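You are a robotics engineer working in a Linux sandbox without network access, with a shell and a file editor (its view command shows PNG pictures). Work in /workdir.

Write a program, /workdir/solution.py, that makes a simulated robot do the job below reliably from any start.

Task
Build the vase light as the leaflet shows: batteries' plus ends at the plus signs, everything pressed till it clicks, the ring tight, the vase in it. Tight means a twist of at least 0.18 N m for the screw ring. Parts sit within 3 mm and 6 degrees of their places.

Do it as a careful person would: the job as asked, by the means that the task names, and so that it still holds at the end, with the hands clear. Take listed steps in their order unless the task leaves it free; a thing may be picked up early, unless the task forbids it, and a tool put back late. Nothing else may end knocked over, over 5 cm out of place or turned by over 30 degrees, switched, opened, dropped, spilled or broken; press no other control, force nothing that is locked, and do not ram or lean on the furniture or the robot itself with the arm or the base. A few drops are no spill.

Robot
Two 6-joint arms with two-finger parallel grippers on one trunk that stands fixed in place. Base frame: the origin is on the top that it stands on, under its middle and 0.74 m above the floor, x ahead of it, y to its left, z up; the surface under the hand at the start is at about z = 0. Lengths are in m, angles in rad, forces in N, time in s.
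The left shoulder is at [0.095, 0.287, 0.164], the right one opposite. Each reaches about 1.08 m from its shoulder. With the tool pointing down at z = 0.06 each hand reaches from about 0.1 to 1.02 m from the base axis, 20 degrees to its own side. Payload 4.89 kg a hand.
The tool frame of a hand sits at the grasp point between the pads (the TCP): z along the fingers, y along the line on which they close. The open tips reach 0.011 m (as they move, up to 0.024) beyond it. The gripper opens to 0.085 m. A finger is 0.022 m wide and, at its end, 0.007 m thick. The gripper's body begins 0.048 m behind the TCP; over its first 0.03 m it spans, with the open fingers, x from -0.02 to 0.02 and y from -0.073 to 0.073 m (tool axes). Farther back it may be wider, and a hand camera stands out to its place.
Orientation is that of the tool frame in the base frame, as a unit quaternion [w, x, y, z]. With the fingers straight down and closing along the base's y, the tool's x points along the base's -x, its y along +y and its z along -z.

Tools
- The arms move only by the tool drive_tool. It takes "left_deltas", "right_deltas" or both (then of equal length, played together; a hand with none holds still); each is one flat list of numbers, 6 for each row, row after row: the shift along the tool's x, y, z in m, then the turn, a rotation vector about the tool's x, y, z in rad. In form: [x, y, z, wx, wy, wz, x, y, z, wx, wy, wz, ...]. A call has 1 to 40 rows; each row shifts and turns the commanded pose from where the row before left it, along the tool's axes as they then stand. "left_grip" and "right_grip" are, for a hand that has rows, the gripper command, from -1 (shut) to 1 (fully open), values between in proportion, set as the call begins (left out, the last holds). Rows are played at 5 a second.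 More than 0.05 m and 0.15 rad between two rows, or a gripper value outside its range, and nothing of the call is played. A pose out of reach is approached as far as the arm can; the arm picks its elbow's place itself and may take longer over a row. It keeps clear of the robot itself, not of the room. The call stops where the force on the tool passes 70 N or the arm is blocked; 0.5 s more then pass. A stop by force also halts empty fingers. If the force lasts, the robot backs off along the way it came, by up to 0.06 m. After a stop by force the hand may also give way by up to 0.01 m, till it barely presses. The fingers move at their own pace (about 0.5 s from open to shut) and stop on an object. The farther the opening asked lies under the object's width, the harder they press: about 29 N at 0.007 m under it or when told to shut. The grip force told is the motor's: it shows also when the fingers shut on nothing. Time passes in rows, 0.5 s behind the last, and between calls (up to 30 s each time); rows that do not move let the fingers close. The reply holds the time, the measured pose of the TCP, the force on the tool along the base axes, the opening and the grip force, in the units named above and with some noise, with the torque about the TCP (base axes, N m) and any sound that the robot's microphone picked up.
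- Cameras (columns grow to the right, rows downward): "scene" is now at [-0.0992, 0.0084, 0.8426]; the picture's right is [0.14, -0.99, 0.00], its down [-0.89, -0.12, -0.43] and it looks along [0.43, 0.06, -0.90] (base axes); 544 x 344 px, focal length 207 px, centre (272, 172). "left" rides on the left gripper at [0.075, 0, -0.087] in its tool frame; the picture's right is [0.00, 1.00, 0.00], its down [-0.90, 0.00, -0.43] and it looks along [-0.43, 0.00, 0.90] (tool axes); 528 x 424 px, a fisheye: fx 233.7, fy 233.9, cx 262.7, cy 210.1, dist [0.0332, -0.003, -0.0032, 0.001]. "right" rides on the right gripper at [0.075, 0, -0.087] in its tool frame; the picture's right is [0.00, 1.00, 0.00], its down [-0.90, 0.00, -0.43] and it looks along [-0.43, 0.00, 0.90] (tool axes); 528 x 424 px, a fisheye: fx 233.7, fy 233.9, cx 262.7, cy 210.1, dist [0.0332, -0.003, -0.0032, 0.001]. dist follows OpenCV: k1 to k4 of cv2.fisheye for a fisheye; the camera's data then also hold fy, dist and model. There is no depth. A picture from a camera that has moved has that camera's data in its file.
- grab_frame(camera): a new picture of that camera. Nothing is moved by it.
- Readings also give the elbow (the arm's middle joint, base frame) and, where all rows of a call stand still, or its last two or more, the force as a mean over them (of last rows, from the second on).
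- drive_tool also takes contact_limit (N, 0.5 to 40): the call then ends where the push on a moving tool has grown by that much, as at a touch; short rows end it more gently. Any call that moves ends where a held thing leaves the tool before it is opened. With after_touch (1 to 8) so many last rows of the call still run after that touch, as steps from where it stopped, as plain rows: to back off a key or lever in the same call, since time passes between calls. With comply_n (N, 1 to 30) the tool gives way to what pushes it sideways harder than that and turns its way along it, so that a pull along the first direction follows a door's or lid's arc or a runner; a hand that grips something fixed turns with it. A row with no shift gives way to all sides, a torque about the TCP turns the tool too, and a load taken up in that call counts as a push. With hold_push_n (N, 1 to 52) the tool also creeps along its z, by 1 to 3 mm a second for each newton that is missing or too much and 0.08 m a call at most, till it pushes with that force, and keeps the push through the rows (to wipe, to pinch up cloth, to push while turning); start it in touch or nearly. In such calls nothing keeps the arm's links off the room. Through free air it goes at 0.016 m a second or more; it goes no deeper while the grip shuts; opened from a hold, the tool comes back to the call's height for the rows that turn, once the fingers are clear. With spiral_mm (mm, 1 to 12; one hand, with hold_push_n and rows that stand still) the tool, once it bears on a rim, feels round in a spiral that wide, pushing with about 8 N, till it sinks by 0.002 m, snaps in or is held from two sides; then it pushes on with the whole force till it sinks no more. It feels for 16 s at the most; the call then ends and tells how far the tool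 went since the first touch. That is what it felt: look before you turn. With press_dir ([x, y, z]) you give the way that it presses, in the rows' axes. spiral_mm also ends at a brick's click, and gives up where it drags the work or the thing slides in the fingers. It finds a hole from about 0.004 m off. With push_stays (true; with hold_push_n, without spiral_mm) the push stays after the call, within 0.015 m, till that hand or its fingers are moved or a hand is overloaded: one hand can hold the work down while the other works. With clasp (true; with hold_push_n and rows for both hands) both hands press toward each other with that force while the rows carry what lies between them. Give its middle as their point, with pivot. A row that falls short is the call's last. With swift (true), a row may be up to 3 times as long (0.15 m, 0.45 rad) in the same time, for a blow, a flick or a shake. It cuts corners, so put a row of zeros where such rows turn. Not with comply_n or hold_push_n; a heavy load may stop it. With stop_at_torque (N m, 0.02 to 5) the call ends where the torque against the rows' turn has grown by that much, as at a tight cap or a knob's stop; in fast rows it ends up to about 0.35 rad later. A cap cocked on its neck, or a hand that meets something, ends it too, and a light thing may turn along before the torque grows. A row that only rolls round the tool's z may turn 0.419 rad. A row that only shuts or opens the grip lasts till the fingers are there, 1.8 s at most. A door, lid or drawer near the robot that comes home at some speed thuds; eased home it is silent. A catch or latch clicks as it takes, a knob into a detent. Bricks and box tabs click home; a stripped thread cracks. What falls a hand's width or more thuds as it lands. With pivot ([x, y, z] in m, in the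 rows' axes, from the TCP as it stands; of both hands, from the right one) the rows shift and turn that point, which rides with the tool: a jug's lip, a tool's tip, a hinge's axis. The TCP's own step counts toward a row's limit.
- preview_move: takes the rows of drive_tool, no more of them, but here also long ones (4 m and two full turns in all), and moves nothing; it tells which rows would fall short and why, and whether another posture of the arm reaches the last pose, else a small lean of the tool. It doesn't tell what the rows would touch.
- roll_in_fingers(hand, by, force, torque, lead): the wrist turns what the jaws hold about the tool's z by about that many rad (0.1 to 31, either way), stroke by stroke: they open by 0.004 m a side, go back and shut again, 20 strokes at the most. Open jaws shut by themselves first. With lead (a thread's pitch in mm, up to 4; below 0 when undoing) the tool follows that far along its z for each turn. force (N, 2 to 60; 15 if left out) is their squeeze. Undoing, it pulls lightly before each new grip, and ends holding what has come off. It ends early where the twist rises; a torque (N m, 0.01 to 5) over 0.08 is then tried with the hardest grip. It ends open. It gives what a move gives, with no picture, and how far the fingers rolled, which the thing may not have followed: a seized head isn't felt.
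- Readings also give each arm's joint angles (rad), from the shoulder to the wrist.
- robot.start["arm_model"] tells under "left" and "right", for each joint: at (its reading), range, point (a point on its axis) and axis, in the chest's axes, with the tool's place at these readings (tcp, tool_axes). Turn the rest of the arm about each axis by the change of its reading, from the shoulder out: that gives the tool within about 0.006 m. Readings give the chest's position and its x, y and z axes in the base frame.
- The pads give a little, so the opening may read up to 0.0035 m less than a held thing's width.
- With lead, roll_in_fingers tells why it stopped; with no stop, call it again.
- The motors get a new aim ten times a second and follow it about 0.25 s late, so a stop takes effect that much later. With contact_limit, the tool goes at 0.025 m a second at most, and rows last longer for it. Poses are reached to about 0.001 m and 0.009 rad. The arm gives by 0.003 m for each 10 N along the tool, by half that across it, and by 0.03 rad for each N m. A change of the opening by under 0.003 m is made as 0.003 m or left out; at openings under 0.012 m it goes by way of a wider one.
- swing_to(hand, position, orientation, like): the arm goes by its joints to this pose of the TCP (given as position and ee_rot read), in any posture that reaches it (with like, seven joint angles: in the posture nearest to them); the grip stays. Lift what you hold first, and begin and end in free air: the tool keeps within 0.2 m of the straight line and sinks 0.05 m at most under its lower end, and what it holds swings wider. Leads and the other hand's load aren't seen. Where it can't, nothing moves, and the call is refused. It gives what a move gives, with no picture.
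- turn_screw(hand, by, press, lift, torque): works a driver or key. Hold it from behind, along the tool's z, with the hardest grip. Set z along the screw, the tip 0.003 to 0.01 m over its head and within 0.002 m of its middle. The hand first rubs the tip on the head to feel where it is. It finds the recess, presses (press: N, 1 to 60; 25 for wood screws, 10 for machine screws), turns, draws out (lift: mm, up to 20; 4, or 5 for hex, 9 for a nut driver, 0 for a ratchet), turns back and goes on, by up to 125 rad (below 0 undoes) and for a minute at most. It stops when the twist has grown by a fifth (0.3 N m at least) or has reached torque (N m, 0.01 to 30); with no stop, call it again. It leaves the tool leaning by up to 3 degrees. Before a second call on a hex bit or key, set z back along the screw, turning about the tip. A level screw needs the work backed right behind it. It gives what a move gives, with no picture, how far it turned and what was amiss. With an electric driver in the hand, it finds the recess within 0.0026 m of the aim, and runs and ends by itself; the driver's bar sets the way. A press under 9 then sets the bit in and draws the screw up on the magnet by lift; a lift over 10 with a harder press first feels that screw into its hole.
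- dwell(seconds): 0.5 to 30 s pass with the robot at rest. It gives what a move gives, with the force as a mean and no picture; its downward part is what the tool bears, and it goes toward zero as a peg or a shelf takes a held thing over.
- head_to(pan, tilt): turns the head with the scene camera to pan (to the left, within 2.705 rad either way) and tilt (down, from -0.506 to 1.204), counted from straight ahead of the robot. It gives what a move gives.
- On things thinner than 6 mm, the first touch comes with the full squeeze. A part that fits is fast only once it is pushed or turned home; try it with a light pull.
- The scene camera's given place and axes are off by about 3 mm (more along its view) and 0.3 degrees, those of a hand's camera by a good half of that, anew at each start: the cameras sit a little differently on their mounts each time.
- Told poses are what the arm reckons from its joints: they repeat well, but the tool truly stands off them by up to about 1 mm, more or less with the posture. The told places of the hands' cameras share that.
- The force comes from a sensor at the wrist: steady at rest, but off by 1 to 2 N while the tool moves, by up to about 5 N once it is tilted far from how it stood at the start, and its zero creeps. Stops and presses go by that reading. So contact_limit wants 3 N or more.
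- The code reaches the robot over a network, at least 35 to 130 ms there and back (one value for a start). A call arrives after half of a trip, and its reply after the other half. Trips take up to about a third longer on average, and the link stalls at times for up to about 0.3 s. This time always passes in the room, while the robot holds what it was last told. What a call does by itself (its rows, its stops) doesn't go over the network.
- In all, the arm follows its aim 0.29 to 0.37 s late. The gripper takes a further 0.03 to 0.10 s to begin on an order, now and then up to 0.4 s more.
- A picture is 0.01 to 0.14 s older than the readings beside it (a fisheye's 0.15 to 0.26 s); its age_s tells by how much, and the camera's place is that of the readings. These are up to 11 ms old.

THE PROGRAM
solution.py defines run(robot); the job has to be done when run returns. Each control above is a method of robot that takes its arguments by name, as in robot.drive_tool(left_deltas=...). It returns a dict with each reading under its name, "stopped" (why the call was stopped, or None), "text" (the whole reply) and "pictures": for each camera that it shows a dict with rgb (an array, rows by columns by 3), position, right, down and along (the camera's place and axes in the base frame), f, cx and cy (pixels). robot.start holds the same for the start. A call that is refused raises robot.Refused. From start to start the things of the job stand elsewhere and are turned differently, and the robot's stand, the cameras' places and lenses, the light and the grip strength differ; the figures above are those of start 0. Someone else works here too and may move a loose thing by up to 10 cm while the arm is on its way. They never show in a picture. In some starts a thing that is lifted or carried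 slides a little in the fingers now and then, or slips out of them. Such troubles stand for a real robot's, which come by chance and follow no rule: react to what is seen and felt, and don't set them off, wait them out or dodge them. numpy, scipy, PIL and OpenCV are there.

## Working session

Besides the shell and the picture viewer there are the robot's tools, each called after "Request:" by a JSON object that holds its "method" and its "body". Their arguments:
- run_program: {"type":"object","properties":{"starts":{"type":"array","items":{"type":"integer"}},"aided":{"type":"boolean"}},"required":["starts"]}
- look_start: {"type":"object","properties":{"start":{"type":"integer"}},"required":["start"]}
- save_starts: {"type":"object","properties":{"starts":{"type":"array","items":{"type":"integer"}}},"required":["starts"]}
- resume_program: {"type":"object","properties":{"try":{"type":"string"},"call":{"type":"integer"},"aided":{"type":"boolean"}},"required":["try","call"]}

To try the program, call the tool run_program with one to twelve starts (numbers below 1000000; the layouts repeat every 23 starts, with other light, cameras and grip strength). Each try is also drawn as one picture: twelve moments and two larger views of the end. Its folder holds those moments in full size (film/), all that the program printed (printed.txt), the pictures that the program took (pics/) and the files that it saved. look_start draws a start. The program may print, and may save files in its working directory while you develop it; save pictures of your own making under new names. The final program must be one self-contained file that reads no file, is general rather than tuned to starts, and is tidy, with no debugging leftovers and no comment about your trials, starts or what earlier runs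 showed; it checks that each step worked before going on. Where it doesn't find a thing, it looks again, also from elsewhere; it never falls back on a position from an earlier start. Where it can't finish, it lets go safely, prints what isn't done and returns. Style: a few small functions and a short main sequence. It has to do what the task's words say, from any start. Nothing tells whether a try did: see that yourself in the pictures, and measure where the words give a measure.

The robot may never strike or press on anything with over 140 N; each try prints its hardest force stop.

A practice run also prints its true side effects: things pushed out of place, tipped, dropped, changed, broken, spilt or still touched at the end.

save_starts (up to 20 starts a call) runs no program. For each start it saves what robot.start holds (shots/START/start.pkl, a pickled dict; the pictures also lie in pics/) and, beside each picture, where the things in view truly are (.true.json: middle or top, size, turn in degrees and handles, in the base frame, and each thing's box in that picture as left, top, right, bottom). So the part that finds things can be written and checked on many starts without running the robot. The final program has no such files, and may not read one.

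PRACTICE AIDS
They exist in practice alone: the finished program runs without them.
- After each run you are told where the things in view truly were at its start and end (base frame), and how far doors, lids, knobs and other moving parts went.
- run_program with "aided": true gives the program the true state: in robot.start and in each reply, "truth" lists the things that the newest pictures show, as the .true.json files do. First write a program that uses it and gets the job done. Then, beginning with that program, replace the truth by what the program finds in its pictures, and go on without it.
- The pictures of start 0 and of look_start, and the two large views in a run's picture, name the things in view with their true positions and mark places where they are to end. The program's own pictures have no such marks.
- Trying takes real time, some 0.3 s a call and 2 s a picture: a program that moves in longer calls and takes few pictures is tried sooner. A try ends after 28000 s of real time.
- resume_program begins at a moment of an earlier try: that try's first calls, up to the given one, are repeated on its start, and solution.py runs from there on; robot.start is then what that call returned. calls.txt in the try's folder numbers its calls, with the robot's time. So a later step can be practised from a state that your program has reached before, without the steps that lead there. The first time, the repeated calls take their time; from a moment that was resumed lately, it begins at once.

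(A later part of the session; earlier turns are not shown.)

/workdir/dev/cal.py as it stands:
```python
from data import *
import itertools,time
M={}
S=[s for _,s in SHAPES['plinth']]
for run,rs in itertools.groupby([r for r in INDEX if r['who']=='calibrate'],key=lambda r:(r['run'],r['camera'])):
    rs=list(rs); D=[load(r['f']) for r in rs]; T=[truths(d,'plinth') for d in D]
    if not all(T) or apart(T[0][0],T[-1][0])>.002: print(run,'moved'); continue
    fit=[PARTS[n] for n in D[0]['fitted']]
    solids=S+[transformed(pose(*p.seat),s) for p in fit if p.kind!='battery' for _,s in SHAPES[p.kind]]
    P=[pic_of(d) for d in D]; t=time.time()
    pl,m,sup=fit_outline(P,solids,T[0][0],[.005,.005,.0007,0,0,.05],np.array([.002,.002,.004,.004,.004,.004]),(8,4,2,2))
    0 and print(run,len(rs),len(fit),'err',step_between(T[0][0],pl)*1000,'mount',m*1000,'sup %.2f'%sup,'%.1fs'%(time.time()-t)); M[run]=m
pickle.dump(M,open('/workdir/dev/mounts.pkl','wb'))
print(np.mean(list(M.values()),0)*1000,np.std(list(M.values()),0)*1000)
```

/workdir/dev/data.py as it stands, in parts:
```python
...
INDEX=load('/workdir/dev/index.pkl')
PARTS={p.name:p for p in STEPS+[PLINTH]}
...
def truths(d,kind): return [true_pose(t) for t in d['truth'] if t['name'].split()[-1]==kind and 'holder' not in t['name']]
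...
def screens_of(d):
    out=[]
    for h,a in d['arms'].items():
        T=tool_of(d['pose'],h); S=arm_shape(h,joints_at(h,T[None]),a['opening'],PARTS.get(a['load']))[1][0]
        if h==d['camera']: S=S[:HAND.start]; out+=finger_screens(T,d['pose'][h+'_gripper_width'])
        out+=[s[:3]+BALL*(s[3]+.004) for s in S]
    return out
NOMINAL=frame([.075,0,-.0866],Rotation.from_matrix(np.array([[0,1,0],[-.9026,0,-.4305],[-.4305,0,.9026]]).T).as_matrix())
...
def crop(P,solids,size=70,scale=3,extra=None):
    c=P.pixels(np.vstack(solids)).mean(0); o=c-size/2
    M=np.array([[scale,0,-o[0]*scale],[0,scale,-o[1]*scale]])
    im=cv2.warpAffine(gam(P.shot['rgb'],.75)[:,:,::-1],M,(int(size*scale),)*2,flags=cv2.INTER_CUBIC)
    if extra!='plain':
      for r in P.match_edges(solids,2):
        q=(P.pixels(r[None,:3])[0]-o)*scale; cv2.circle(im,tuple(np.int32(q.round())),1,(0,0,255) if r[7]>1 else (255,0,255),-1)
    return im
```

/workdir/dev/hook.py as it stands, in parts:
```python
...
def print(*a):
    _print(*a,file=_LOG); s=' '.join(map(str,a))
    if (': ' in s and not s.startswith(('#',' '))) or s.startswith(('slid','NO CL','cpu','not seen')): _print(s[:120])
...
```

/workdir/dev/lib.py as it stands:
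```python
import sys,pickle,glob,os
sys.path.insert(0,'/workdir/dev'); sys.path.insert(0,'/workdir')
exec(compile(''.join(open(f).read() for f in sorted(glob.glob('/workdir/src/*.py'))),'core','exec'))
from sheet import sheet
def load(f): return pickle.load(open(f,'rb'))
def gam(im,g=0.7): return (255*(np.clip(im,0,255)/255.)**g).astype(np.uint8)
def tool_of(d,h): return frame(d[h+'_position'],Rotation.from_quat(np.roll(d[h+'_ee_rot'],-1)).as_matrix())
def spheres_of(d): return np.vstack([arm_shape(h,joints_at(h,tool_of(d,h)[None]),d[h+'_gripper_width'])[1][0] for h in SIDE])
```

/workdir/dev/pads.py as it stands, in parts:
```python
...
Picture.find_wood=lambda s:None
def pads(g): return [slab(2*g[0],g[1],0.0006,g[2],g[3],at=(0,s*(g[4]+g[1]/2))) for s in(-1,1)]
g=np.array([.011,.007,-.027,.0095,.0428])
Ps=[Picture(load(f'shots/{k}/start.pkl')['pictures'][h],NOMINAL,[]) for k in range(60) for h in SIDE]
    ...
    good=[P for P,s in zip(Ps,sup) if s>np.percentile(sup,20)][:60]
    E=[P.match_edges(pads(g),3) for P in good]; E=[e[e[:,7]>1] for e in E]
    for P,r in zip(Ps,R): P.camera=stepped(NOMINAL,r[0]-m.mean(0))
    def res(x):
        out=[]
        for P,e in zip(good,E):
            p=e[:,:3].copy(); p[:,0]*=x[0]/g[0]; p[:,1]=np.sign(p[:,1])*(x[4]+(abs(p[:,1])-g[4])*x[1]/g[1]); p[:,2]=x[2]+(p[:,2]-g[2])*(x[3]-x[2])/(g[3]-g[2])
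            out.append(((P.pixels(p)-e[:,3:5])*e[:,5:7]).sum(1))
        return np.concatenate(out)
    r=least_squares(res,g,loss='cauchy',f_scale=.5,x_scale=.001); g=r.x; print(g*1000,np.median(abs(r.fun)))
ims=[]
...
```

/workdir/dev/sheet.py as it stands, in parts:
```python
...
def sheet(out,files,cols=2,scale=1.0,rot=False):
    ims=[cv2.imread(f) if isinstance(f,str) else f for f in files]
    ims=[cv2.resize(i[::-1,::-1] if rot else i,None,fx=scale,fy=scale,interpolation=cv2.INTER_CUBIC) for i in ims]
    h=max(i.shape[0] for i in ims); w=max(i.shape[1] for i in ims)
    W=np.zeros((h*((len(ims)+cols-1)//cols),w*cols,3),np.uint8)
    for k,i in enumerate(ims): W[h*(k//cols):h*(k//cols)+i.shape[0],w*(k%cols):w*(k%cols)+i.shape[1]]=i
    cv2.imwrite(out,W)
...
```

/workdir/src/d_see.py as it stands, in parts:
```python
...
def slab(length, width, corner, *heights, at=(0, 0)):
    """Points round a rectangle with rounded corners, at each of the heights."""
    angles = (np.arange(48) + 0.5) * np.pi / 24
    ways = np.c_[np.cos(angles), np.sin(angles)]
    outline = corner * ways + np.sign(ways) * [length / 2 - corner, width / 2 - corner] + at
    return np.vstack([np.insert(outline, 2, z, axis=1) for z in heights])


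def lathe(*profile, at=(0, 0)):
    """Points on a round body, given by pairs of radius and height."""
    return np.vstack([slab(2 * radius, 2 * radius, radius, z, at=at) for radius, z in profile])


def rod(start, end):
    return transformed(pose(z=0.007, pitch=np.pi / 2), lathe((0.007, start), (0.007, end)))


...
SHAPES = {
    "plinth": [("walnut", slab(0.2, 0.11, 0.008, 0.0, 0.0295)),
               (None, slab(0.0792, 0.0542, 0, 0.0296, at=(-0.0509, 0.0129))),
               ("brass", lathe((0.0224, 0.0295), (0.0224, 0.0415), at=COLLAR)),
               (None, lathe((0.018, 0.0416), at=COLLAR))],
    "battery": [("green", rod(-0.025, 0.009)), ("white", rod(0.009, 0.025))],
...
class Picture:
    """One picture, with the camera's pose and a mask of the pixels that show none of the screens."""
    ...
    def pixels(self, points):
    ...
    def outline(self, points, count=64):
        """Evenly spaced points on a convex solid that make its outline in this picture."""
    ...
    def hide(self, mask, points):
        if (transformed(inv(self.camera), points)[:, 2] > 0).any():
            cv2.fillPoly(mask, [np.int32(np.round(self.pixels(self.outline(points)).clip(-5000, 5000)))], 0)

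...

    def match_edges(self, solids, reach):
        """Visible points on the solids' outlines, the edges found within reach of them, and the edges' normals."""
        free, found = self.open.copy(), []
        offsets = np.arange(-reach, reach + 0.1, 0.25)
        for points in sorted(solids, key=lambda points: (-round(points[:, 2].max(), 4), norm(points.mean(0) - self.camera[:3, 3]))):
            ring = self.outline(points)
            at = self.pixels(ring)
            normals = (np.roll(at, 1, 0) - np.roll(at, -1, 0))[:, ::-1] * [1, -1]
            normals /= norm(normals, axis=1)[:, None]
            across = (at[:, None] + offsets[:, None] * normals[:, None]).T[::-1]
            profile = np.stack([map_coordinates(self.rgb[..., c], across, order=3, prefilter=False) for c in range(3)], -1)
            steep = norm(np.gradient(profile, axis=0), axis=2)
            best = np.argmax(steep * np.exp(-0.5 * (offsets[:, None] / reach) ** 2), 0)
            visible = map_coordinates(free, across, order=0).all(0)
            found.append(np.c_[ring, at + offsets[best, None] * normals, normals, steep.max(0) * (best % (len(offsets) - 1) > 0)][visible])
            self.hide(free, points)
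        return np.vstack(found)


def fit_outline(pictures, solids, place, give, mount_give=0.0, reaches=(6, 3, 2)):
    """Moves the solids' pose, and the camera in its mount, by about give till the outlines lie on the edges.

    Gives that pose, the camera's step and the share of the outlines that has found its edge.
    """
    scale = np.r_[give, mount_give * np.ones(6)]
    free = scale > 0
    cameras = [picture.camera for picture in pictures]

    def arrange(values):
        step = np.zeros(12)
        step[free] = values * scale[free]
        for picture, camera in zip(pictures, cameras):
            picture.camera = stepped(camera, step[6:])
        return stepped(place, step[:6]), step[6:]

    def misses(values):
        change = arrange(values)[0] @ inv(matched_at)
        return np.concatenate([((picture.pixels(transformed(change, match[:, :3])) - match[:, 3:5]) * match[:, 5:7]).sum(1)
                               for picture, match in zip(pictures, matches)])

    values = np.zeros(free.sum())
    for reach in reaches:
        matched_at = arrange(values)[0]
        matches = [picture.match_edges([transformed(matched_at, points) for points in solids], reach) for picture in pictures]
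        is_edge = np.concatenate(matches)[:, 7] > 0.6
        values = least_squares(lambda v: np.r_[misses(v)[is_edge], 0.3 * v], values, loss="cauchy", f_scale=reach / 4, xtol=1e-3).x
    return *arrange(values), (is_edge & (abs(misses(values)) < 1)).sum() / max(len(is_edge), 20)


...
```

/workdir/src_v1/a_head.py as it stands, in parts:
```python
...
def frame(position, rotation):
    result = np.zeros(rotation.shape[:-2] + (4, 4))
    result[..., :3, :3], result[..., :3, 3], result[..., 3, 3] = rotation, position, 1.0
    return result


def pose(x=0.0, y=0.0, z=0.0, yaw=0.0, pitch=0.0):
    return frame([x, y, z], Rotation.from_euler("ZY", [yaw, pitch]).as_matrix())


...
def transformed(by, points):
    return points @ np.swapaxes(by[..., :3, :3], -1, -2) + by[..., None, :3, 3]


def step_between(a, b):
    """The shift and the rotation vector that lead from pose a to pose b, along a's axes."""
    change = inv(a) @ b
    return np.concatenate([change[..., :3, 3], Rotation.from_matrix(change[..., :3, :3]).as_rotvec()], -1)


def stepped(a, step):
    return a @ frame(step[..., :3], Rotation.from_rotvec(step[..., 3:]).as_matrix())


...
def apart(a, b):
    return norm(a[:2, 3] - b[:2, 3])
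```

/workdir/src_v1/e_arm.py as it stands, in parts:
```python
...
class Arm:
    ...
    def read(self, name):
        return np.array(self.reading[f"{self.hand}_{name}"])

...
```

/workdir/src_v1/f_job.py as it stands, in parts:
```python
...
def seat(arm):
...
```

View /tmp/a.png

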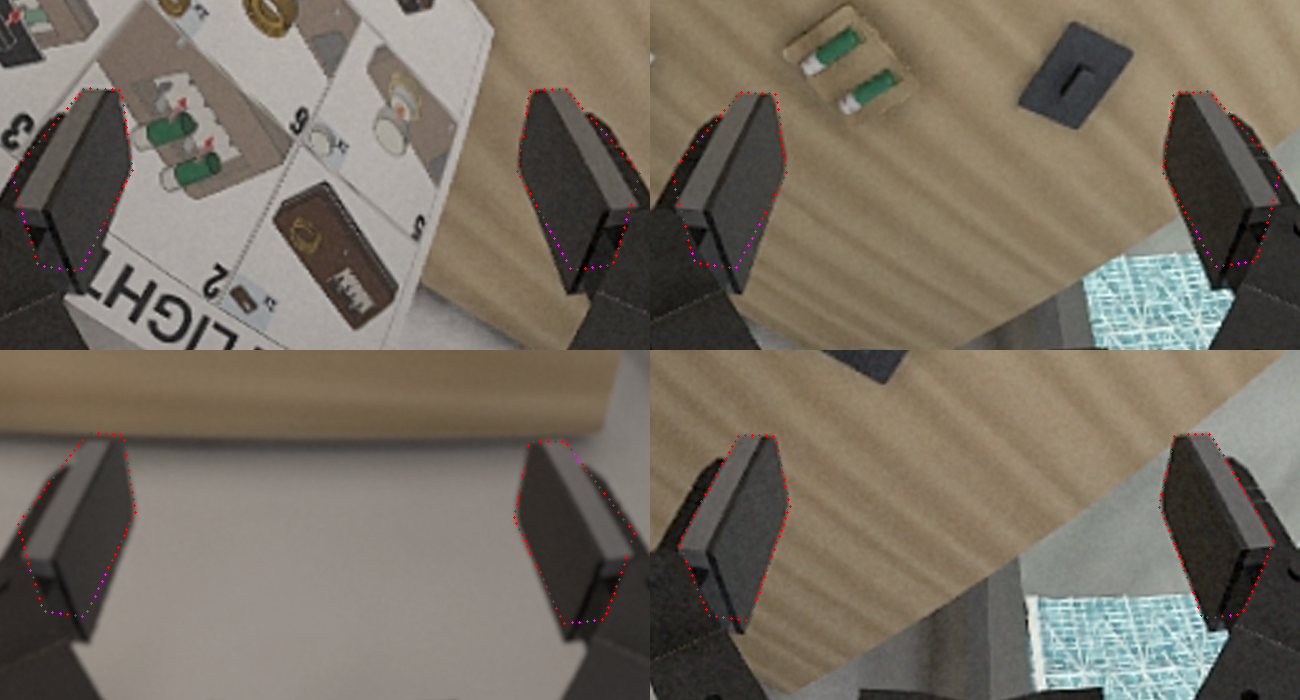

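```bash
cd /workdir && python3 - <<'EOF'
s=open('src/d_see.py').read()
s=s.replace('''        values = least_squares(lambda v: np.r_[misses(v)[is_edge], 0.3 * v], values, loss="cauchy", f_scale=reach / 4, xtol=1e-3).x
''','''        unit = np.eye(len(values))
        slopes = np.array([misses(values + 0.01 * one) - misses(values) for one in unit]) / 0.01
        for _ in range(5):
            miss = misses(values)
            weighted = slopes * is_edge / (1 + (4 * miss / reach) ** 2)
            values = values - np.linalg.solve(weighted @ slopes.T + unit, weighted @ miss + values)
''')
open('src/d_see.py','w').write(s)
s=open('dev/pads.py').read()
s=s.replace("def pads(g): return [slab(2*g[0],g[1],0.0006,g[2],g[3],at=(0,s*(g[4]+g[1]/2))) for s in(-1,1)]","""def pads(g): return [np.vstack([slab(2*g[0],g[1],0.0006,g[2],g[3],at=(0,s*(g[4]+g[1]/2))),[[g[0],s*(g[4]+g[5]),g[6]],[g[0],s*(g[4]+g[5]),g[2]]]]) for s in(-1,1)]""")
s=s.replace("g=np.array([.011,.007,-.027,.0095,.0428])","g=np.array([.011,.007,-.027,.0095,.0425,.012,0])")
a=s.index("            p=e[:,:3].copy()"); b=s.index("        return np.concatenate(out)")
s=s[:a]+"""            p=e[0]@np.vstack(pads(x)); e=e[1]
            out.append(((P.pixels(p)-e[:,3:5])*e[:,5:7]).sum(1))
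"""+s[b:]
s=s.replace("E=[e[e[:,7]>1] for e in E]","E=[(bary(np.vstack(pads(g)),e[e[:,7]>1,:3]),e[e[:,7]>1]) for e in E]").replace("r=least_squares(res,g,","r=least_squares(lambda x:np.r_[res(x),(x-g)*300],g,")
open('dev/pads.py','w').write(s)
open('dev/data.py','a').write('''
def bary(V,Q):
    """each Q as a blend of two of the vertices V"""
    W=np.zeros((len(Q),len(V)))
    for k,q in enumerate(Q):
        D=V-q; n=norm(D,axis=1); i=n.argmin()
        if n[i]<1e-7: W[k,i]=1; continue
        c=D@D[i]/n/n[i]+n*1e-4; j=c.argmin()
        if c[j]>-0.999:
            U=D/n[:,None]; C=U@U.T; i,j=np.unravel_index(C.argmin(),C.shape)
        W[k,i]=n[j]/(n[i]+n[j]); W[k,j]=n[i]/(n[i]+n[j])
    return W
''')
EOF
python3 dev/cal.py; python3 dev/pads.py
```

```text
[ 0.07  0.01 -0.09 -0.02  0.04  0.16] [1.11 1.34 1.89 1.54 1.72 0.95]
mean [ 0.01 -0.99 -2.83  0.05  0.03  0.12] sd [0.93 0.96 1.57 0.38 0.39 0.76] sup [0.41 0.44 0.48 0.5  0.56]
[ 10.1    6.67 -26.2    9.69  41.86  11.5   -3.55] 0.2690876579679792
mean [ 0.01  0.04 -0.13  0.11 -0.03 -0.1 ] sd [0.95 0.95 1.7  0.33 0.46 0.79] sup [0.46 0.75 0.8  0.81 0.85]
[  9.92   6.63 -26.1    9.82  41.86  11.61  -3.64] 0.18272506006289668
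mean [ 0.01 -0.01 -0.01 -0.05 -0.04 -0.09] sd [0.95 0.95 1.72 0.34 0.45 0.83] sup [0.42 0.76 0.8  0.81 0.85]
[  9.87   6.7  -26.11   9.81  41.85  11.65  -3.62] 0.19888444387844134
mean [ 0.02 -0.   -0.   -0.1  -0.05 -0.08] sd [0.95 0.96 1.72 0.33 0.44 0.82] sup [0.4  0.74 0.8  0.81 0.85]
[  9.85   6.82 -26.13   9.82  41.85  11.68  -3.66] 0.20265888653600284
mean [ 0.02 -0.02 -0.   -0.11 -0.06 -0.08] sd [0.95 0.96 1.72 0.33 0.44 0.82] sup [0.39 0.75 0.8  0.82 0.86]
[  9.83   6.92 -26.17   9.81  41.84  11.7   -3.73] 0.20600126732484292
117 0.390625 [ 0.69 -2.16  1.82  0.6  -0.02 -0.34]
45 0.6484375 [ 1.41  0.59  0.93 -0.29 -0.23 -1.23]
25 0.671875 [-0.36 -1.38 -1.71  0.13 -0.79 -1.49]
9 0.8203125 [ 0.15 -1.85  1.07  0.49 -0.16 -0.29]
```

View /tmp/a.png

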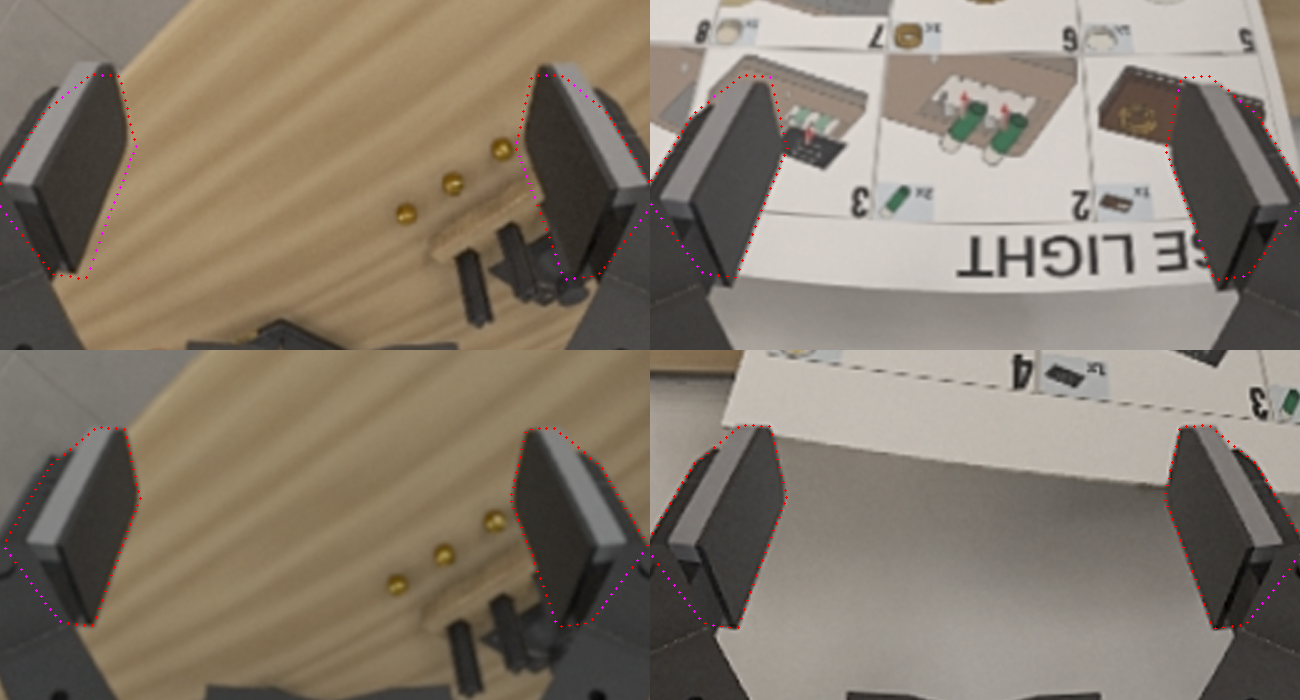

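```bash
cd /workdir && cat > dev/mounts.py <<'EOF'
from data import *
Picture.find_wood=lambda s:None
def pads(): 
    out=[]
    for s in(-1,1):
        out+=[slab(.0198,0,0,-.0261,.00981,at=(0,s*.0419))[:],np.vstack([slab(.0198,.0068,0,-.0261,.0098,at=(0,s*.0453)),[[.0099,s*.0535,-.0037],[.0099,s*.0535,-.0261]]])]
    return out
MG=np.array([.001,.001,.002,.002,.002,.002])
def cal(shot,S):
    P=Picture(shot,NOMINAL,[]); R=[]
    for dy,dz in [(0,0),(-2,0),(2,0),(0,-3),(0,3)]:
        P.camera=NOMINAL@pose(0,dy*.001,dz*.001); sup=fit_outline([P],S,pose(),np.zeros(6),MG,(6,3,2))[2]; R.append((sup,P.camera))
    return max(R,key=lambda r:r[0])
if __name__=='__main__':
  old=load('dev/mounts.pkl')
  for name,S in [('both',pads()),('hull',pads()[1::2])]:
    M={};dev=[];sups=[];diff=[]
    for run in sorted({r['run'] for r in INDEX}):
      for h in SIDE:
        rs=[r for r in INDEX if r['run']==run and r['camera']==h and r['who'] in('look_at','calibrate') and not r['load']][:5]
        if not rs: continue
        R=[cal(load(r['f'])['pic'],S) for r in rs]; m=np.array([step_between(NOMINAL,r[1]) for r in R]); med=np.median(m,0)
        M[run,h]=R[0][1]; dev+=list(m-med); sups+=[r[0] for r in R]
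        if (run,h) in old:
            p=np.array([[0,0,.07]]); diff.append(transformed(R[0][1]@inv(stepped(NOMINAL,old[run,h])),p)[0]-p[0])
    print(name,'sd',np.std(dev,0)*1000,'max',np.abs(dev).max(0)*1000,np.percentile(sups,[0,5,50]),'vs plinth',np.mean(diff,0)*1000,np.std(diff,0)*1000)
    pickle.dump(M,open(f'dev/fm_{name}.pkl','wb'))
EOF
time python3 dev/mounts.py
```

```text
both sd [0.07 0.12 0.17 0.4  0.12 0.23] max [0.75 0.67 1.58 1.48 0.42 0.88] [0.57 0.65 0.69] vs plinth [-0.47 -0.02  1.04] [0.46 0.26 0.67]
hull sd [0.03 0.11 0.15 0.36 0.1  0.21] max [0.19 0.85 1.03 1.48 0.36 0.68] [0.75 0.78 0.83] vs plinth [-0.26 -0.04  0.74] [0.33 0.24 0.64]
real	0m20.480s
user	0m19.174s
sys	0m1.137s
```

```bash
cd /workdir && cat >> dev/data.py <<'EOF'
MOUNTS=load('/workdir/dev/fm_hull.pkl')
def cases(kind,where,step=1):
    """(picture, true pose, tool, dict) for views of that kind: 'hover','near','hand','seated'"""
    out=[]
    for r in INDEX:
        if (r['run'],r['camera']) not in MOUNTS or r['who'] not in('home_in','seat'): continue
        if where=='hand':
            if not r['load'] or PARTS[r['load']].kind!=kind: continue
        elif where=='seated':
            if r['who']!='seat': continue
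        elif PARTS[r['part']].kind!=kind: continue
        d=load('/workdir/'+r['f']); T=tool_of(d['pose'],d['camera']); t=truths(d,kind)
        if not t: continue
        t=min(t,key=lambda t:apart(t,T)); high=T[2,3]-t[2,3]-([p for p in PARTS.values() if p.kind==kind][0].grip_at[2])
        if kind=='plinth': high=T[2,3]-(.1 if r['load']=='vase' or 'vase' in d['fitted'] else 0)-.03
        if where=='hover' and high<.1 or where=='near' and high>.1: continue
        if where=='seated' and PARTS[d['fitted'][-1]].kind!=kind: continue
        if apart(t,T)>(.1 if kind=='plinth' else .012): continue
        d['f']=r['f']; d['mount']=MOUNTS[r['run'],r['camera']]; out.append((d,t,T))
    return out[::step]
def load_screen(d,T):
    a=d['arms'][d['camera']]
    if not a['load']: return []
    p=PARTS[a['load']]
    return [transformed(T@a['held'],slab(p.size[0]+.004,p.size[1]+.004,p.corner,-.004,p.size[2]))]
def solids_of(kind,d):
    S=[s for _,s in SHAPES[kind]]
    if kind=='plinth': S=S+[transformed(pose(*p.seat),s) for p in map(PARTS.get,d['fitted']) if p.kind!='battery' for _,s in SHAPES[p.kind]]
    return S
EOF
cat > dev/ev.py <<'EOF'
from data import *
Picture.find_wood=lambda s:None
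rng=np.random.default_rng(0)
def ev(kind,where,show=None):
    E=[];SU=[];ims=[]
    for d,t,T in cases(kind,where,3 if kind=='plinth' else 1):
        P=Picture(d['pic'],T@d['mount'],screens_of(d)+(load_screen(d,T) if where!='hand' else []))
        rnd=kind not in('plinth','cover','battery'); S=solids_of(kind,d)
        if rnd: t=frame(t[:3,3],T[:3,:3]@TOOL_DOWN[:3,:3]) if where=='hand' else pose(*t[:3,3],np.arctan2(-T[1,0],-T[0,0]))
        if where=='hand':
            if kind=='battery': t=t@pose(z=.007)@frame([0,0,0],np.eye(3))@pose(z=-.007)
            g=t@pose(rng.normal()*.0007,0,rng.normal()*.001); give=[.002,.0005,.004,0,0,0]
        else: g=t@pose(*rng.normal(0,.0015 if where=='hover' else .0007,2),0,rng.normal()*.02*(not rnd)); give=[.004,.004,.001*(kind=='plinth')+.004*(where=='seated'),0,0,.05*(not rnd)]
        pl,_,sup=fit_outline([P],S,g,give)
        e=np.r_[(pl[:3,3]-t[:3,3])@T[:3,:3],step_between(t,pl)[5]]*1000; E.append(e); SU.append(sup)
        if show is not None: ims.append((norm(e[:3]),P,[transformed(pl,s) for s in S],d['f'],e))
    E=np.array(E); print(f'{kind:8}{where:7}n{len(E):3} med',np.median(E,0),'sd',E.std(0),'max',abs(E).max(0).round(1),'sup',np.percentile(SU,[0,10,50]))
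    if show is not None:
        ims.sort(key=lambda r:-r[0])
        for r in (ims[0],ims[len(ims)//2]): size=np.ptp(r[1].pixels(np.vstack(r[2])),axis=0).max()+14; show.append(crop(r[1],r[2],size,260/size))
if __name__=='__main__':
    show=[]
    for kind in sys.argv[1].split(',') if len(sys.argv)>1 else SHAPES:
        for where in (['hover','near'] if kind=='plinth' else ['hover','near','hand','seated']):
            ev(kind,where,show if len(sys.argv)>1 else None)
    if show: sheet('/tmp/a.png',show,8)
EOF
time python3 dev/ev.py
```

```text
plinth  hover  n 34 med [-0.53 -0.13  0.57  4.29] sd [1.1  0.53 0.53 7.84] max [ 3.9  1.2  1.7 24.6] sup [0.62 0.74 0.83]
plinth  near   n 65 med [-0.49 -0.03  0.81  1.2 ] sd [0.61 0.4  0.7  6.65] max [ 1.9  1.2  3.3 22.3] sup [0.62 0.7  0.83]
battery hover  n 28 med [ 2.06  0.2  -0.    4.52] sd [ 1.11  0.56  0.   17.46] max [ 3.   1.6  0.  69.3] sup [0.68 0.71 0.85]
battery near   n 29 med [ 1.94  0.28  0.   -2.98] sd [1.06 0.53 0.   6.92] max [ 3.2  1.2  0.  21.4] sup [0.73 0.77 0.8 ]
battery hand   n 55 med [-1.81 -0.07  4.03  0.  ] sd [0.87 0.29 0.92 0.  ] max [3.3 0.6 5.2 0. ] sup [0.71 0.82 0.94]
battery seated n 29 med [-2.37  0.14  5.81 -0.88] sd [ 1.97  0.52  3.39 16.92] max [ 6.5  1.3  9.  48.8] sup [0.61 0.71 0.79]
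cover   hover  n 18 med [-0.5  -0.34 -0.    0.17] sd [0.93 0.49 0.   6.46] max [ 2.   1.6  0.  12.6] sup [0.62 0.7  0.87]
cover   near   n 20 med [-0.32 -0.25  0.    0.64] sd [ 0.87  0.44  0.04 10.07] max [ 2.3  1.   0.1 22.8] sup [0.56 0.6  0.85]
cover   hand   n 22 med [-0.9  -0.11  1.09  0.  ] sd [0.63 0.4  0.73 0.  ] max [3.  0.9 3.2 0. ] sup [0.56 0.69 0.75]
cover   seated n 13 med [-0.34 -0.13 -0.09  0.07] sd [0.69 0.6  1.15 8.13] max [ 2.1  1.6  2.  17.7] sup [0.55 0.75 0.83]
puck    hover  n 14 med [ 0.21 -0.26  0.    0.  ] sd [0.44 0.36 0.   0.  ] max [1.  0.8 0.  0. ] sup [0.73 0.82 0.9 ]
puck    near   n 13 med [ 0.32 -0.18 -0.   -0.  ] sd [0.3  0.44 0.   0.  ] max [0.6 0.9 0.  0. ] sup [0.76 0.79 0.88]
puck    hand   n 22 med [-0.36 -0.09  1.3  -0.  ] sd [0.76 0.36 0.84 0.  ] max [2.7 1.  4.1 0. ] sup [0.85 0.9  0.99]
puck    seated n 13 med [-0.83 -0.24  2.13  0.  ] sd [0.67 0.39 0.84 0.  ] max [2.4 1.  4.1 0. ] sup [1. 1. 1.]
cap     hover  n 10 med [-0.26 -0.06  0.   -0.  ] sd [0.48 0.5  0.   0.  ] max [0.9 1.2 0.  0. ] sup [0.73 0.73 0.83]
cap     near   n 10 med [ 0.14 -0.09  0.    0.  ] sd [0.3  0.38 0.   0.  ] max [0.7 0.7 0.  0. ] sup [0.89 0.93 0.96]
cap     hand   n 28 med [-0.56 -0.01  1.83 -0.  ] sd [0.99 0.27 1.97 0.  ] max [4.5 0.8 8.6 0. ] sup [0.76 0.92 1.  ]
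cap     seated n 11 med [-0.2  -0.1   1.57  0.  ] sd [0.36 0.41 0.51 0.  ] max [1.  1.2 2.1 0. ] sup [0.97 0.98 1.  ]
ring    hover  n 14 med [-0.15 -0.22  0.    0.  ] sd [2.77 1.74 0.01 0.  ] max [6.4 5.6 0.  0. ] sup [0.52 0.57 0.67]
ring    near   n 15 med [ 0.22 -0.28  0.    0.  ] sd [1.01 0.63 0.05 0.  ] max [3.  1.4 0.2 0. ] sup [0.55 0.57 0.67]
ring    hand   n 16 med [-1.47 -0.13  2.5  -0.  ] sd [0.71 0.27 1.51 0.  ] max [3.  0.6 5.7 0. ] sup [0.86 0.89 0.96]
ring    seated n  9 med [-1.93  0.16  4.12 -0.  ] sd [0.59 0.71 2.05 0.  ] max [2.6 1.4 9.2 0. ] sup [0.72 0.79 0.84]
knob    hover  n  9 med [-1.54  0.1   0.    0.  ] sd [0.66 0.32 0.   0.  ] max [2.4 0.5 0.  0. ] sup [0.72 0.74 0.84]
knob    near   n  9 med [-0.71  0.19  0.    0.  ] sd [0.59 0.35 0.   0.  ] max [1.7 0.6 0.  0. ] sup [0.8  0.83 0.95]
knob    hand   n 22 med [-0.93 -0.04  1.07 -0.  ] sd [0.62 0.26 1.01 0.  ] max [2.1 0.6 2.6 0. ] sup [0.83 0.86 0.94]
knob    seated n  9 med [-0.77  0.06  0.28 -0.  ] sd [0.42 0.33 0.69 0.  ] max [1.5 0.7 1.2 0. ] sup [1. 1. 1.]
vase    hover  n  8 med [-0.61 -0.1   0.    0.  ] sd [0.82 0.47 0.   0.  ] max [1.9 0.9 0.  0. ] sup [0.78 0.79 0.81]
vase    near   n  8 med [-0.26 -0.01  0.    0.  ] sd [0.52 0.5  0.   0.  ] max [1.  0.9 0.  0. ] sup [0.62 0.68 0.82]
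vase    hand   n 16 med [ 1.1   0.16 -1.8  -0.  ] sd [0.48 0.33 1.42 0.  ] max [1.9 0.7 3.8 0. ] sup [0.69 0.71 0.8 ]
vase    seated n  9 med [ 2.41  0.17 -4.14  0.  ] sd [1.59 0.45 1.73 0.  ] max [5.1 0.7 6.8 0. ] sup [0.67 0.67 0.83]
real	0m14.506s
user	0m13.653s
sys	0m0.464s
```

```bash
cd /workdir && python3 dev/ev.py battery,cover,ring,vase,knob >/dev/null; python3 - <<'EOF'
import cv2
im=cv2.imread('/tmp/a.png'); print(im.shape)
EOF
```

```text
(1300, 2080, 3)
```

View /tmp/a.png

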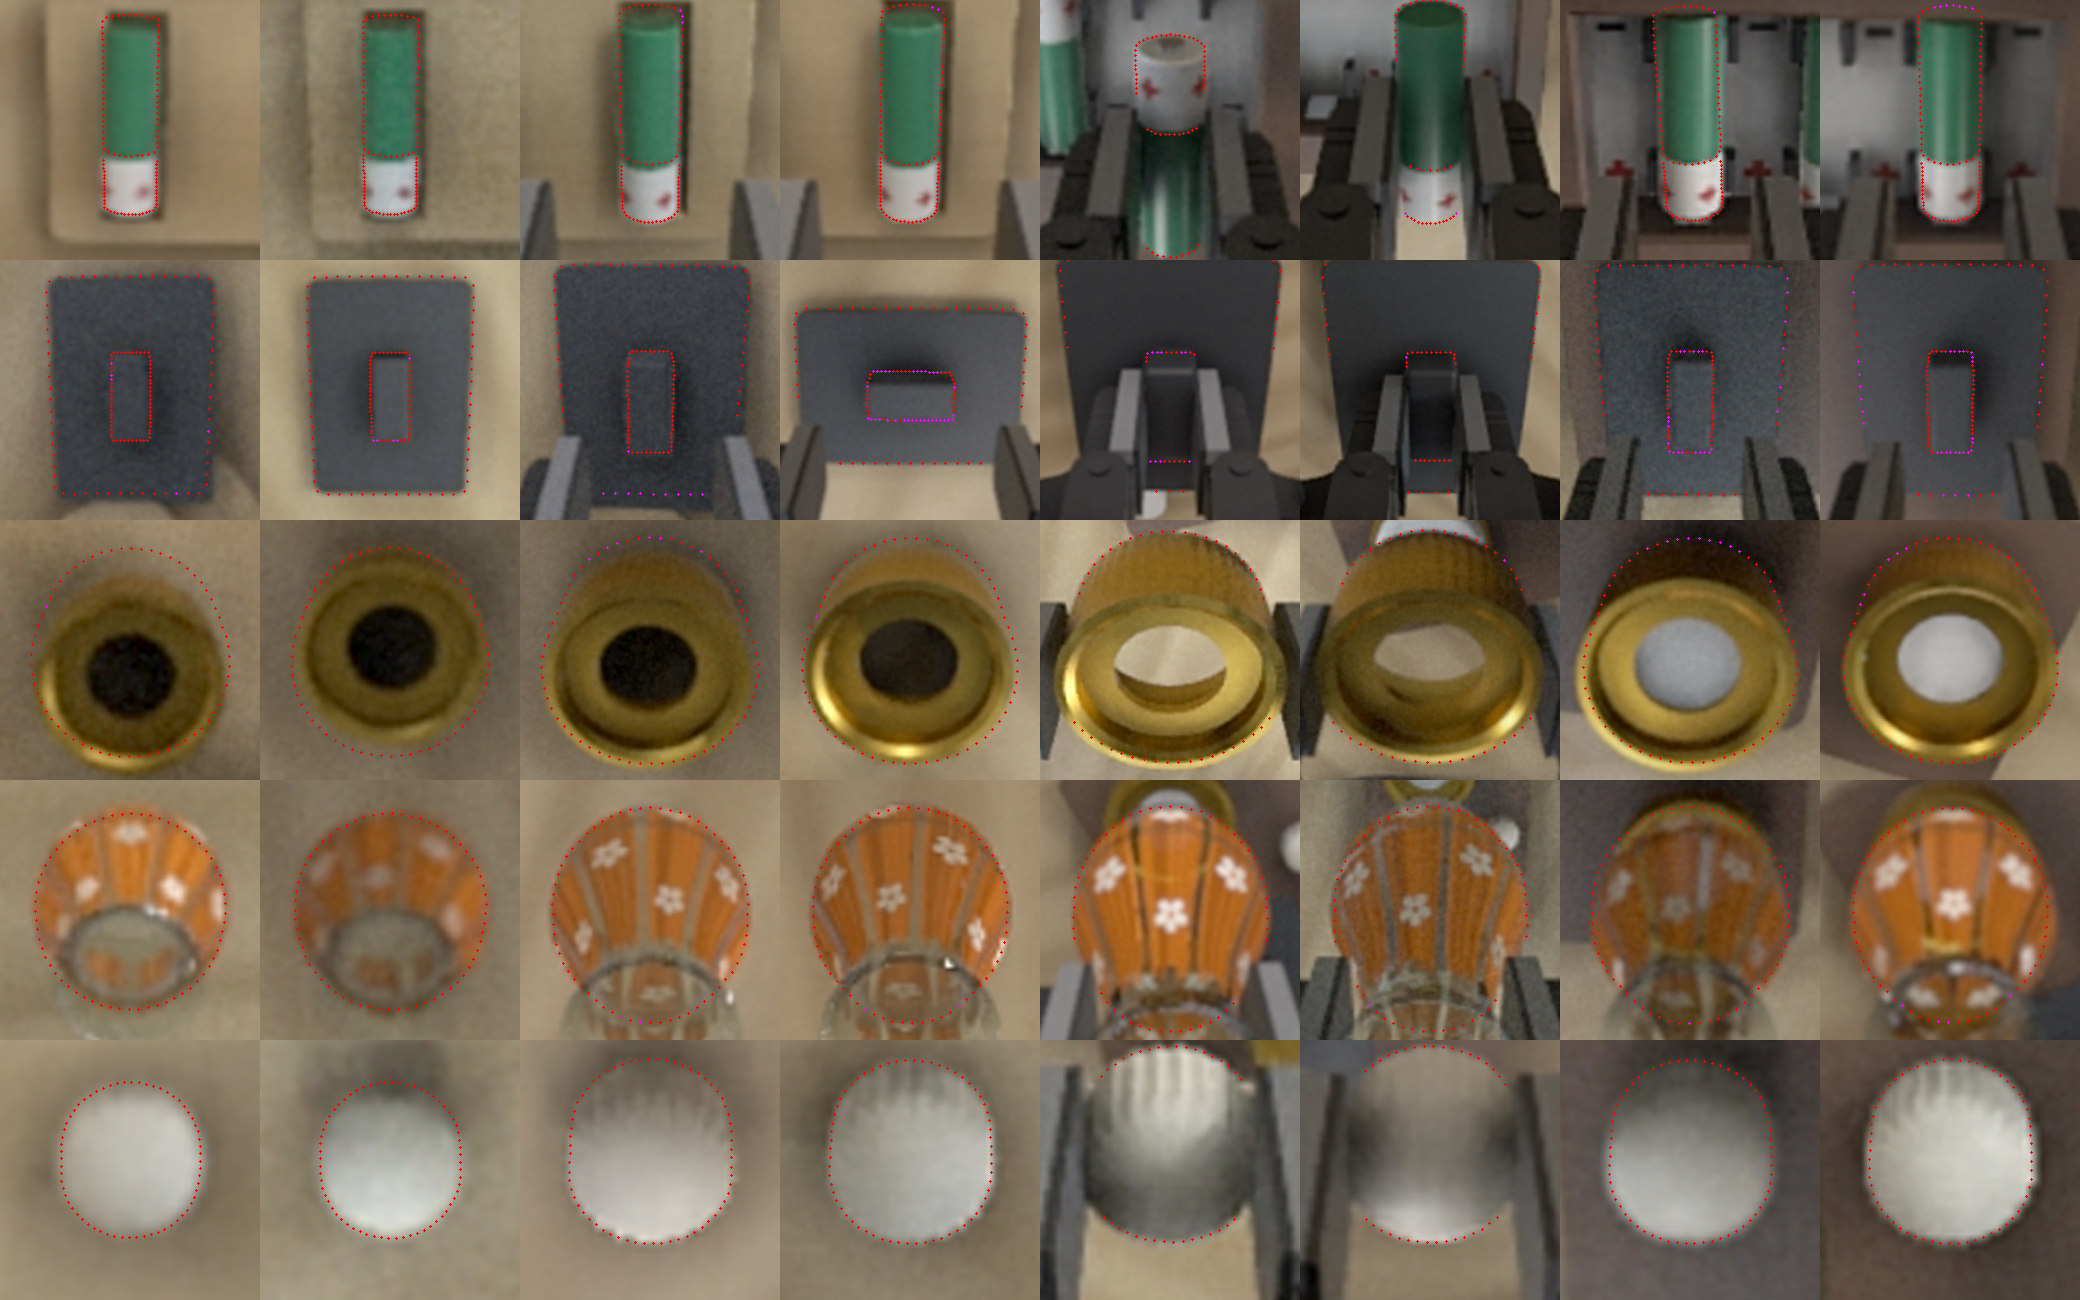

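```bash
cd /workdir && grep -h "^slid" runs/*/log.txt | tr '\n' ';' | cut -c1-900; python3 - <<'EOF'
s=open('src/d_see.py').read()
a=s.index("    def match_edges"); b=s.index("def fit_outline")
s=s[:a]+'''    def edges_near(self, points, free, reach):
        """For a solid's outline where it is free: rows of its point, the edge's pixel, normal and steepness."""
        ring = self.outline(points)
        at = self.pixels(ring)
        normals = (np.roll(at, 1, 0) - np.roll(at, -1, 0))[:, ::-1] * [1, -1]
        normals /= norm(normals, axis=1)[:, None]
        offsets = np.arange(-reach, reach + 0.1, 0.2)
        across = (at[:, None] + offsets[:, None] * normals[:, None]).T[::-1]
        profile = np.stack([map_coordinates(self.rgb[..., c], across, prefilter=False) for c in range(3)], -1)
        steep = norm(np.gradient(profile, offsets, axis=0), axis=2)
        best = np.argmax(steep * np.exp(-0.1 * (offsets[:, None] / reach) ** 2), 0)
        off_foot = ring[:, 2] > points[:, 2].min() + 0.1 * np.ptp(points[:, 2]) - 1e-4     # shadows blur the foot
        rows = np.c_[ring, at + offsets[best, None] * normals, normals, steep.max(0) * (abs(offsets[best]) < reach - 0.1)]
        return rows[off_foot & map_coordinates(free, across, order=0).all(0)]

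    def match_edges(self, shapes, place, reach):
        """The same for shapes at this pose, of which the later ones hide the earlier ones."""
        free, found = self.open.copy(), []
        for shape in reversed(shapes):
            solids = [transformed(place, points) for _, points in shape]
            found += [self.edges_near(points, free, reach) for points in solids]
            self.hide(free, np.vstack(solids))
        return np.vstack(found)


'''+s[b:]
s=s.replace("def fit_outline(pictures, solids,","def fit_outline(pictures, shapes,").replace("picture.match_edges([transformed(matched_at, points) for points in solids], reach)","picture.match_edges(shapes, matched_at, reach)").replace("[:, 7] > 0.6","[:, 7] > 3")
s=s.replace('''    return transformed(pose(z=0.007, pitch=np.pi / 2), lathe((0.007, start), (0.007, end)))''','''    """The upper half of a stretch of a battery."""
    points = transformed(pose(z=0.007, pitch=np.pi / 2), lathe((radius, start), (radius, end)))
    return points[points[:, 2] > 0.0045]''').replace("def rod(start, end):","def rod(start, end, radius=0.007):")
open('src/d_see.py','w').write(s)
s=open('dev/data.py').read()
s=s.replace("""    S=[s for _,s in SHAPES[kind]]
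    if kind=='plinth': S=S+[transformed(pose(*p.seat),s) for p in map(PARTS.get,d['fitted']) if p.kind!='battery' for _,s in SHAPES[p.kind]]""","""    S=[SHAPES[kind]]
    if kind=='plinth': S=S+[[(c,transformed(pose(*p.seat),s)) for c,s in SHAPES[p.kind]] for p in map(PARTS.get,d['fitted']) if p.kind!='battery']""")
s=s.replace("P.match_edges(solids,2)","P.match_edges([[(0,s) for s in solids]],pose(),2)").replace("r[7]>1","r[7]>3")
open('dev/data.py','w').write(s)
s=open('dev/ev.py').read()
s=s.replace("[transformed(pl,s) for s in S]","[transformed(pl,s) for g in S for _,s in g]").replace("g=t@pose(rng.normal()*.0007,0,rng.normal()*.001); give=[.002,.0005,.004,0,0,0]","g=t@pose(0,0,rng.normal()*.001); give=[.002*XF,.0005,.004,0,0,0]").replace("rng=np","XF=float(os.environ.get('XF',1))\nrng=np")
open('dev/ev.py','w').write(s)
s=open('dev/mounts.py').read()
s=s.replace("fit_outline([P],S,","fit_outline([P],[[(0,s) for s in S]],").replace("[('both',pads()),('hull',pads()[1::2])]","[('hull',pads()[1::2])]")
open('dev/mounts.py','w').write(s)
EOF
python3 dev/mounts.py
cat > dev/dims.py <<'EOF'
from data import *
Picture.find_wood=lambda s:None
MODELS={
 'plinth':(lambda g:[slab(g[0],g[1],.008,0,g[2]),slab(g[3],g[4],0,g[2],at=(g[5],g[6])),lathe((g[7],.0295),(g[7],g[8]),at=g[10:12]),lathe((g[9],g[8]),at=g[10:12])],[.2,.11,.0295,.0792,.0542,-.0509,.0129,.0224,.0415,.018,.062,.012]),
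 'battery':(lambda g:[rod(g[0],g[1],g[3]),rod(g[1],g[2],g[3])],[-.024,.0095,.024,.007]),
 'cover':(lambda g:[slab(g[0],g[1],.004,g[2]-.002,g[2])],[.086,.061,.005]),
 'puck':(lambda g:[lathe((g[0],g[1])),lathe((g[2],g[3]))],[.016,.022,.007,.023]),
 'cap':(lambda g:[lathe((g[0],0),(g[0],g[1]))],[.0203,.015]),
 'ring':(lambda g:[lathe((g[0],0),(g[0],g[1])),lathe((g[2],g[3]))],[.0273,.032,.013,.024]),
 'knob':(lambda g:[lathe((g[0],0),(g[1],g[2]),(g[3],g[4]))],[.0108,.0104,.012,.008,.015]),
 'vase':(lambda g:[lathe((.019,.005),(g[0],.025),(g[1],.035),(g[2],.045),(g[3],.06),(g[4],.075))],[.0255,.0275,.0275,.024,.018]),
}
for kind in sys.argv[1:] or MODELS:
    f,g=MODELS[kind]; g=np.array(g); g0=g.copy(); C=[]
    for where in ['hover','near']+['hand','seated']*(kind!='plinth'):
        if (kind,where)==('battery','seated'): continue
        for d,t,T in cases(kind,where,3 if kind=='plinth' else 1):
            if where=='seated' and abs(t[2,3]-[p for p in PARTS.values() if p.kind==kind][0].seat[2])>.005: continue
            sc=load_screen(d,T) if where!='hand' else []
            if kind=='plinth': sc+=[transformed(t@pose(*p.seat),slab(*p.size[:2],p.corner,0,p.size[2])) for p in map(PARTS.get,d['fitted']) if p.kind!='battery']
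            C.append([Picture(d['pic'],T@d['mount'],screens_of(d)+sc),t,np.zeros(4),where])
    sig=np.array([.0005,.0005,.0004,.007*(kind in('plinth','cover','battery'))+1e-6])
    for reach in (4,3,2,2,2):
        n=len(g); H=np.eye(n)/.002**2; b=-(g-g0)/.002**2; back=[]; allr=[]
        V=f(g); dV=[[(a-b_)/1e-5 for a,b_ in zip(f(g+1e-5*e),V)] for e in np.eye(n)]
        for c in C:
            P,t,x,_=c; pl=t@pose(*x); rows=[];Jg=[]
            for k,v in enumerate(V):
                e=P.edges_near(transformed(pl,v),P.open,reach); e=e[e[:,7]>3]
                if not len(e): continue
                W=bary(v,transformed(inv(pl),e[:,:3])); rows.append(e); Jg.append(np.stack([W@dV[i][k]@pl[:3,:3].T for i in range(n)],-1))
            if not rows: back.append(None); continue
            e=np.vstack(rows); Jg=np.concatenate(Jg); p=e[:,:3]; q=P.pixels(p); r=((q-e[:,3:5])*e[:,5:7]).sum(1); allr+=list(abs(r))
            G=np.stack([((P.pixels(p+1e-5*a)-q)*e[:,5:7]).sum(1)/1e-5 for a in np.eye(3)],1)
            A=np.einsum('ij,ijk->ik',G,Jg); B=np.c_[G@t[:3,:3],(G*np.cross(UP,p-pl[:3,3])).sum(1)]; w=1/(1+(4*r/reach)**2)
            Bi=inv(B.T*w@B+np.diag(sig**-2)); AB=A.T*w@B; bx=-B.T*w@r-x/sig**2
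            H+=A.T*w@A-AB@Bi@AB.T; b+=-A.T*w@r-AB@Bi@bx; back.append((Bi,AB,bx))
        dg=np.linalg.solve(H,b); g=g+dg
        for c,k in zip(C,back):
            if k: c[2]=c[2]+k[0]@(k[2]-k[1].T@dg)
    print(kind,len(C),(g*1000).round(2),'res %.2f'%np.median(allr))
EOF
time python3 dev/dims.py
```

```text
slid second battery [-0.4  0.1 -1.7];slid lamp puck [0.  0.4 5.2];slid second battery [1.7 0.2 0.4];slid battery cover [ 1.3 -0.5  6.9];slid second battery [0.7 0.  1.6];slid battery cover [ 0.8 -0.   1.6];slid battery cover [ 1.3  0.  -1.2];slid dimmer knob [-0.9 -0.2 -2.4];slid dimmer knob [ 0.3 -0.9  1.6];slid diffuser cap [ 1.3 -0.4  4.2];slid first battery [-0.1 -0.7  2.1];slid first battery [-0.7 -0.2 -1.5];
hull sd [0.02 0.08 0.09 0.37 0.06 0.17] max [0.08 0.37 0.39 1.71 0.22 0.61] [0.82 0.87 0.96] vs plinth [-0.27 -0.04  0.79] [0.33 0.24 0.63]
plinth 99 [199.14 109.61  29.01  80.1   53.69 -51.89  12.01  22.87  40.18  17.22  61.93  11.93] res 0.20
battery 112 [-24.36   8.48  22.82   6.93] res 0.20
cover 73 [85.43 60.79  5.19] res 0.20
puck 62 [15.84 20.97  6.73 22.83] res 0.20
cap 59 [20.38 13.96] res 0.20
ring 54 [27.23 31.57 13.41 22.45] res 0.20
knob 49 [10.92 10.81 11.91  8.56 14.75] res 0.20
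vase 41 [25.83 28.24 28.13 24.99 18.62] res 0.40
real	0m12.791s
user	0m12.411s
sys	0m0.556s
```

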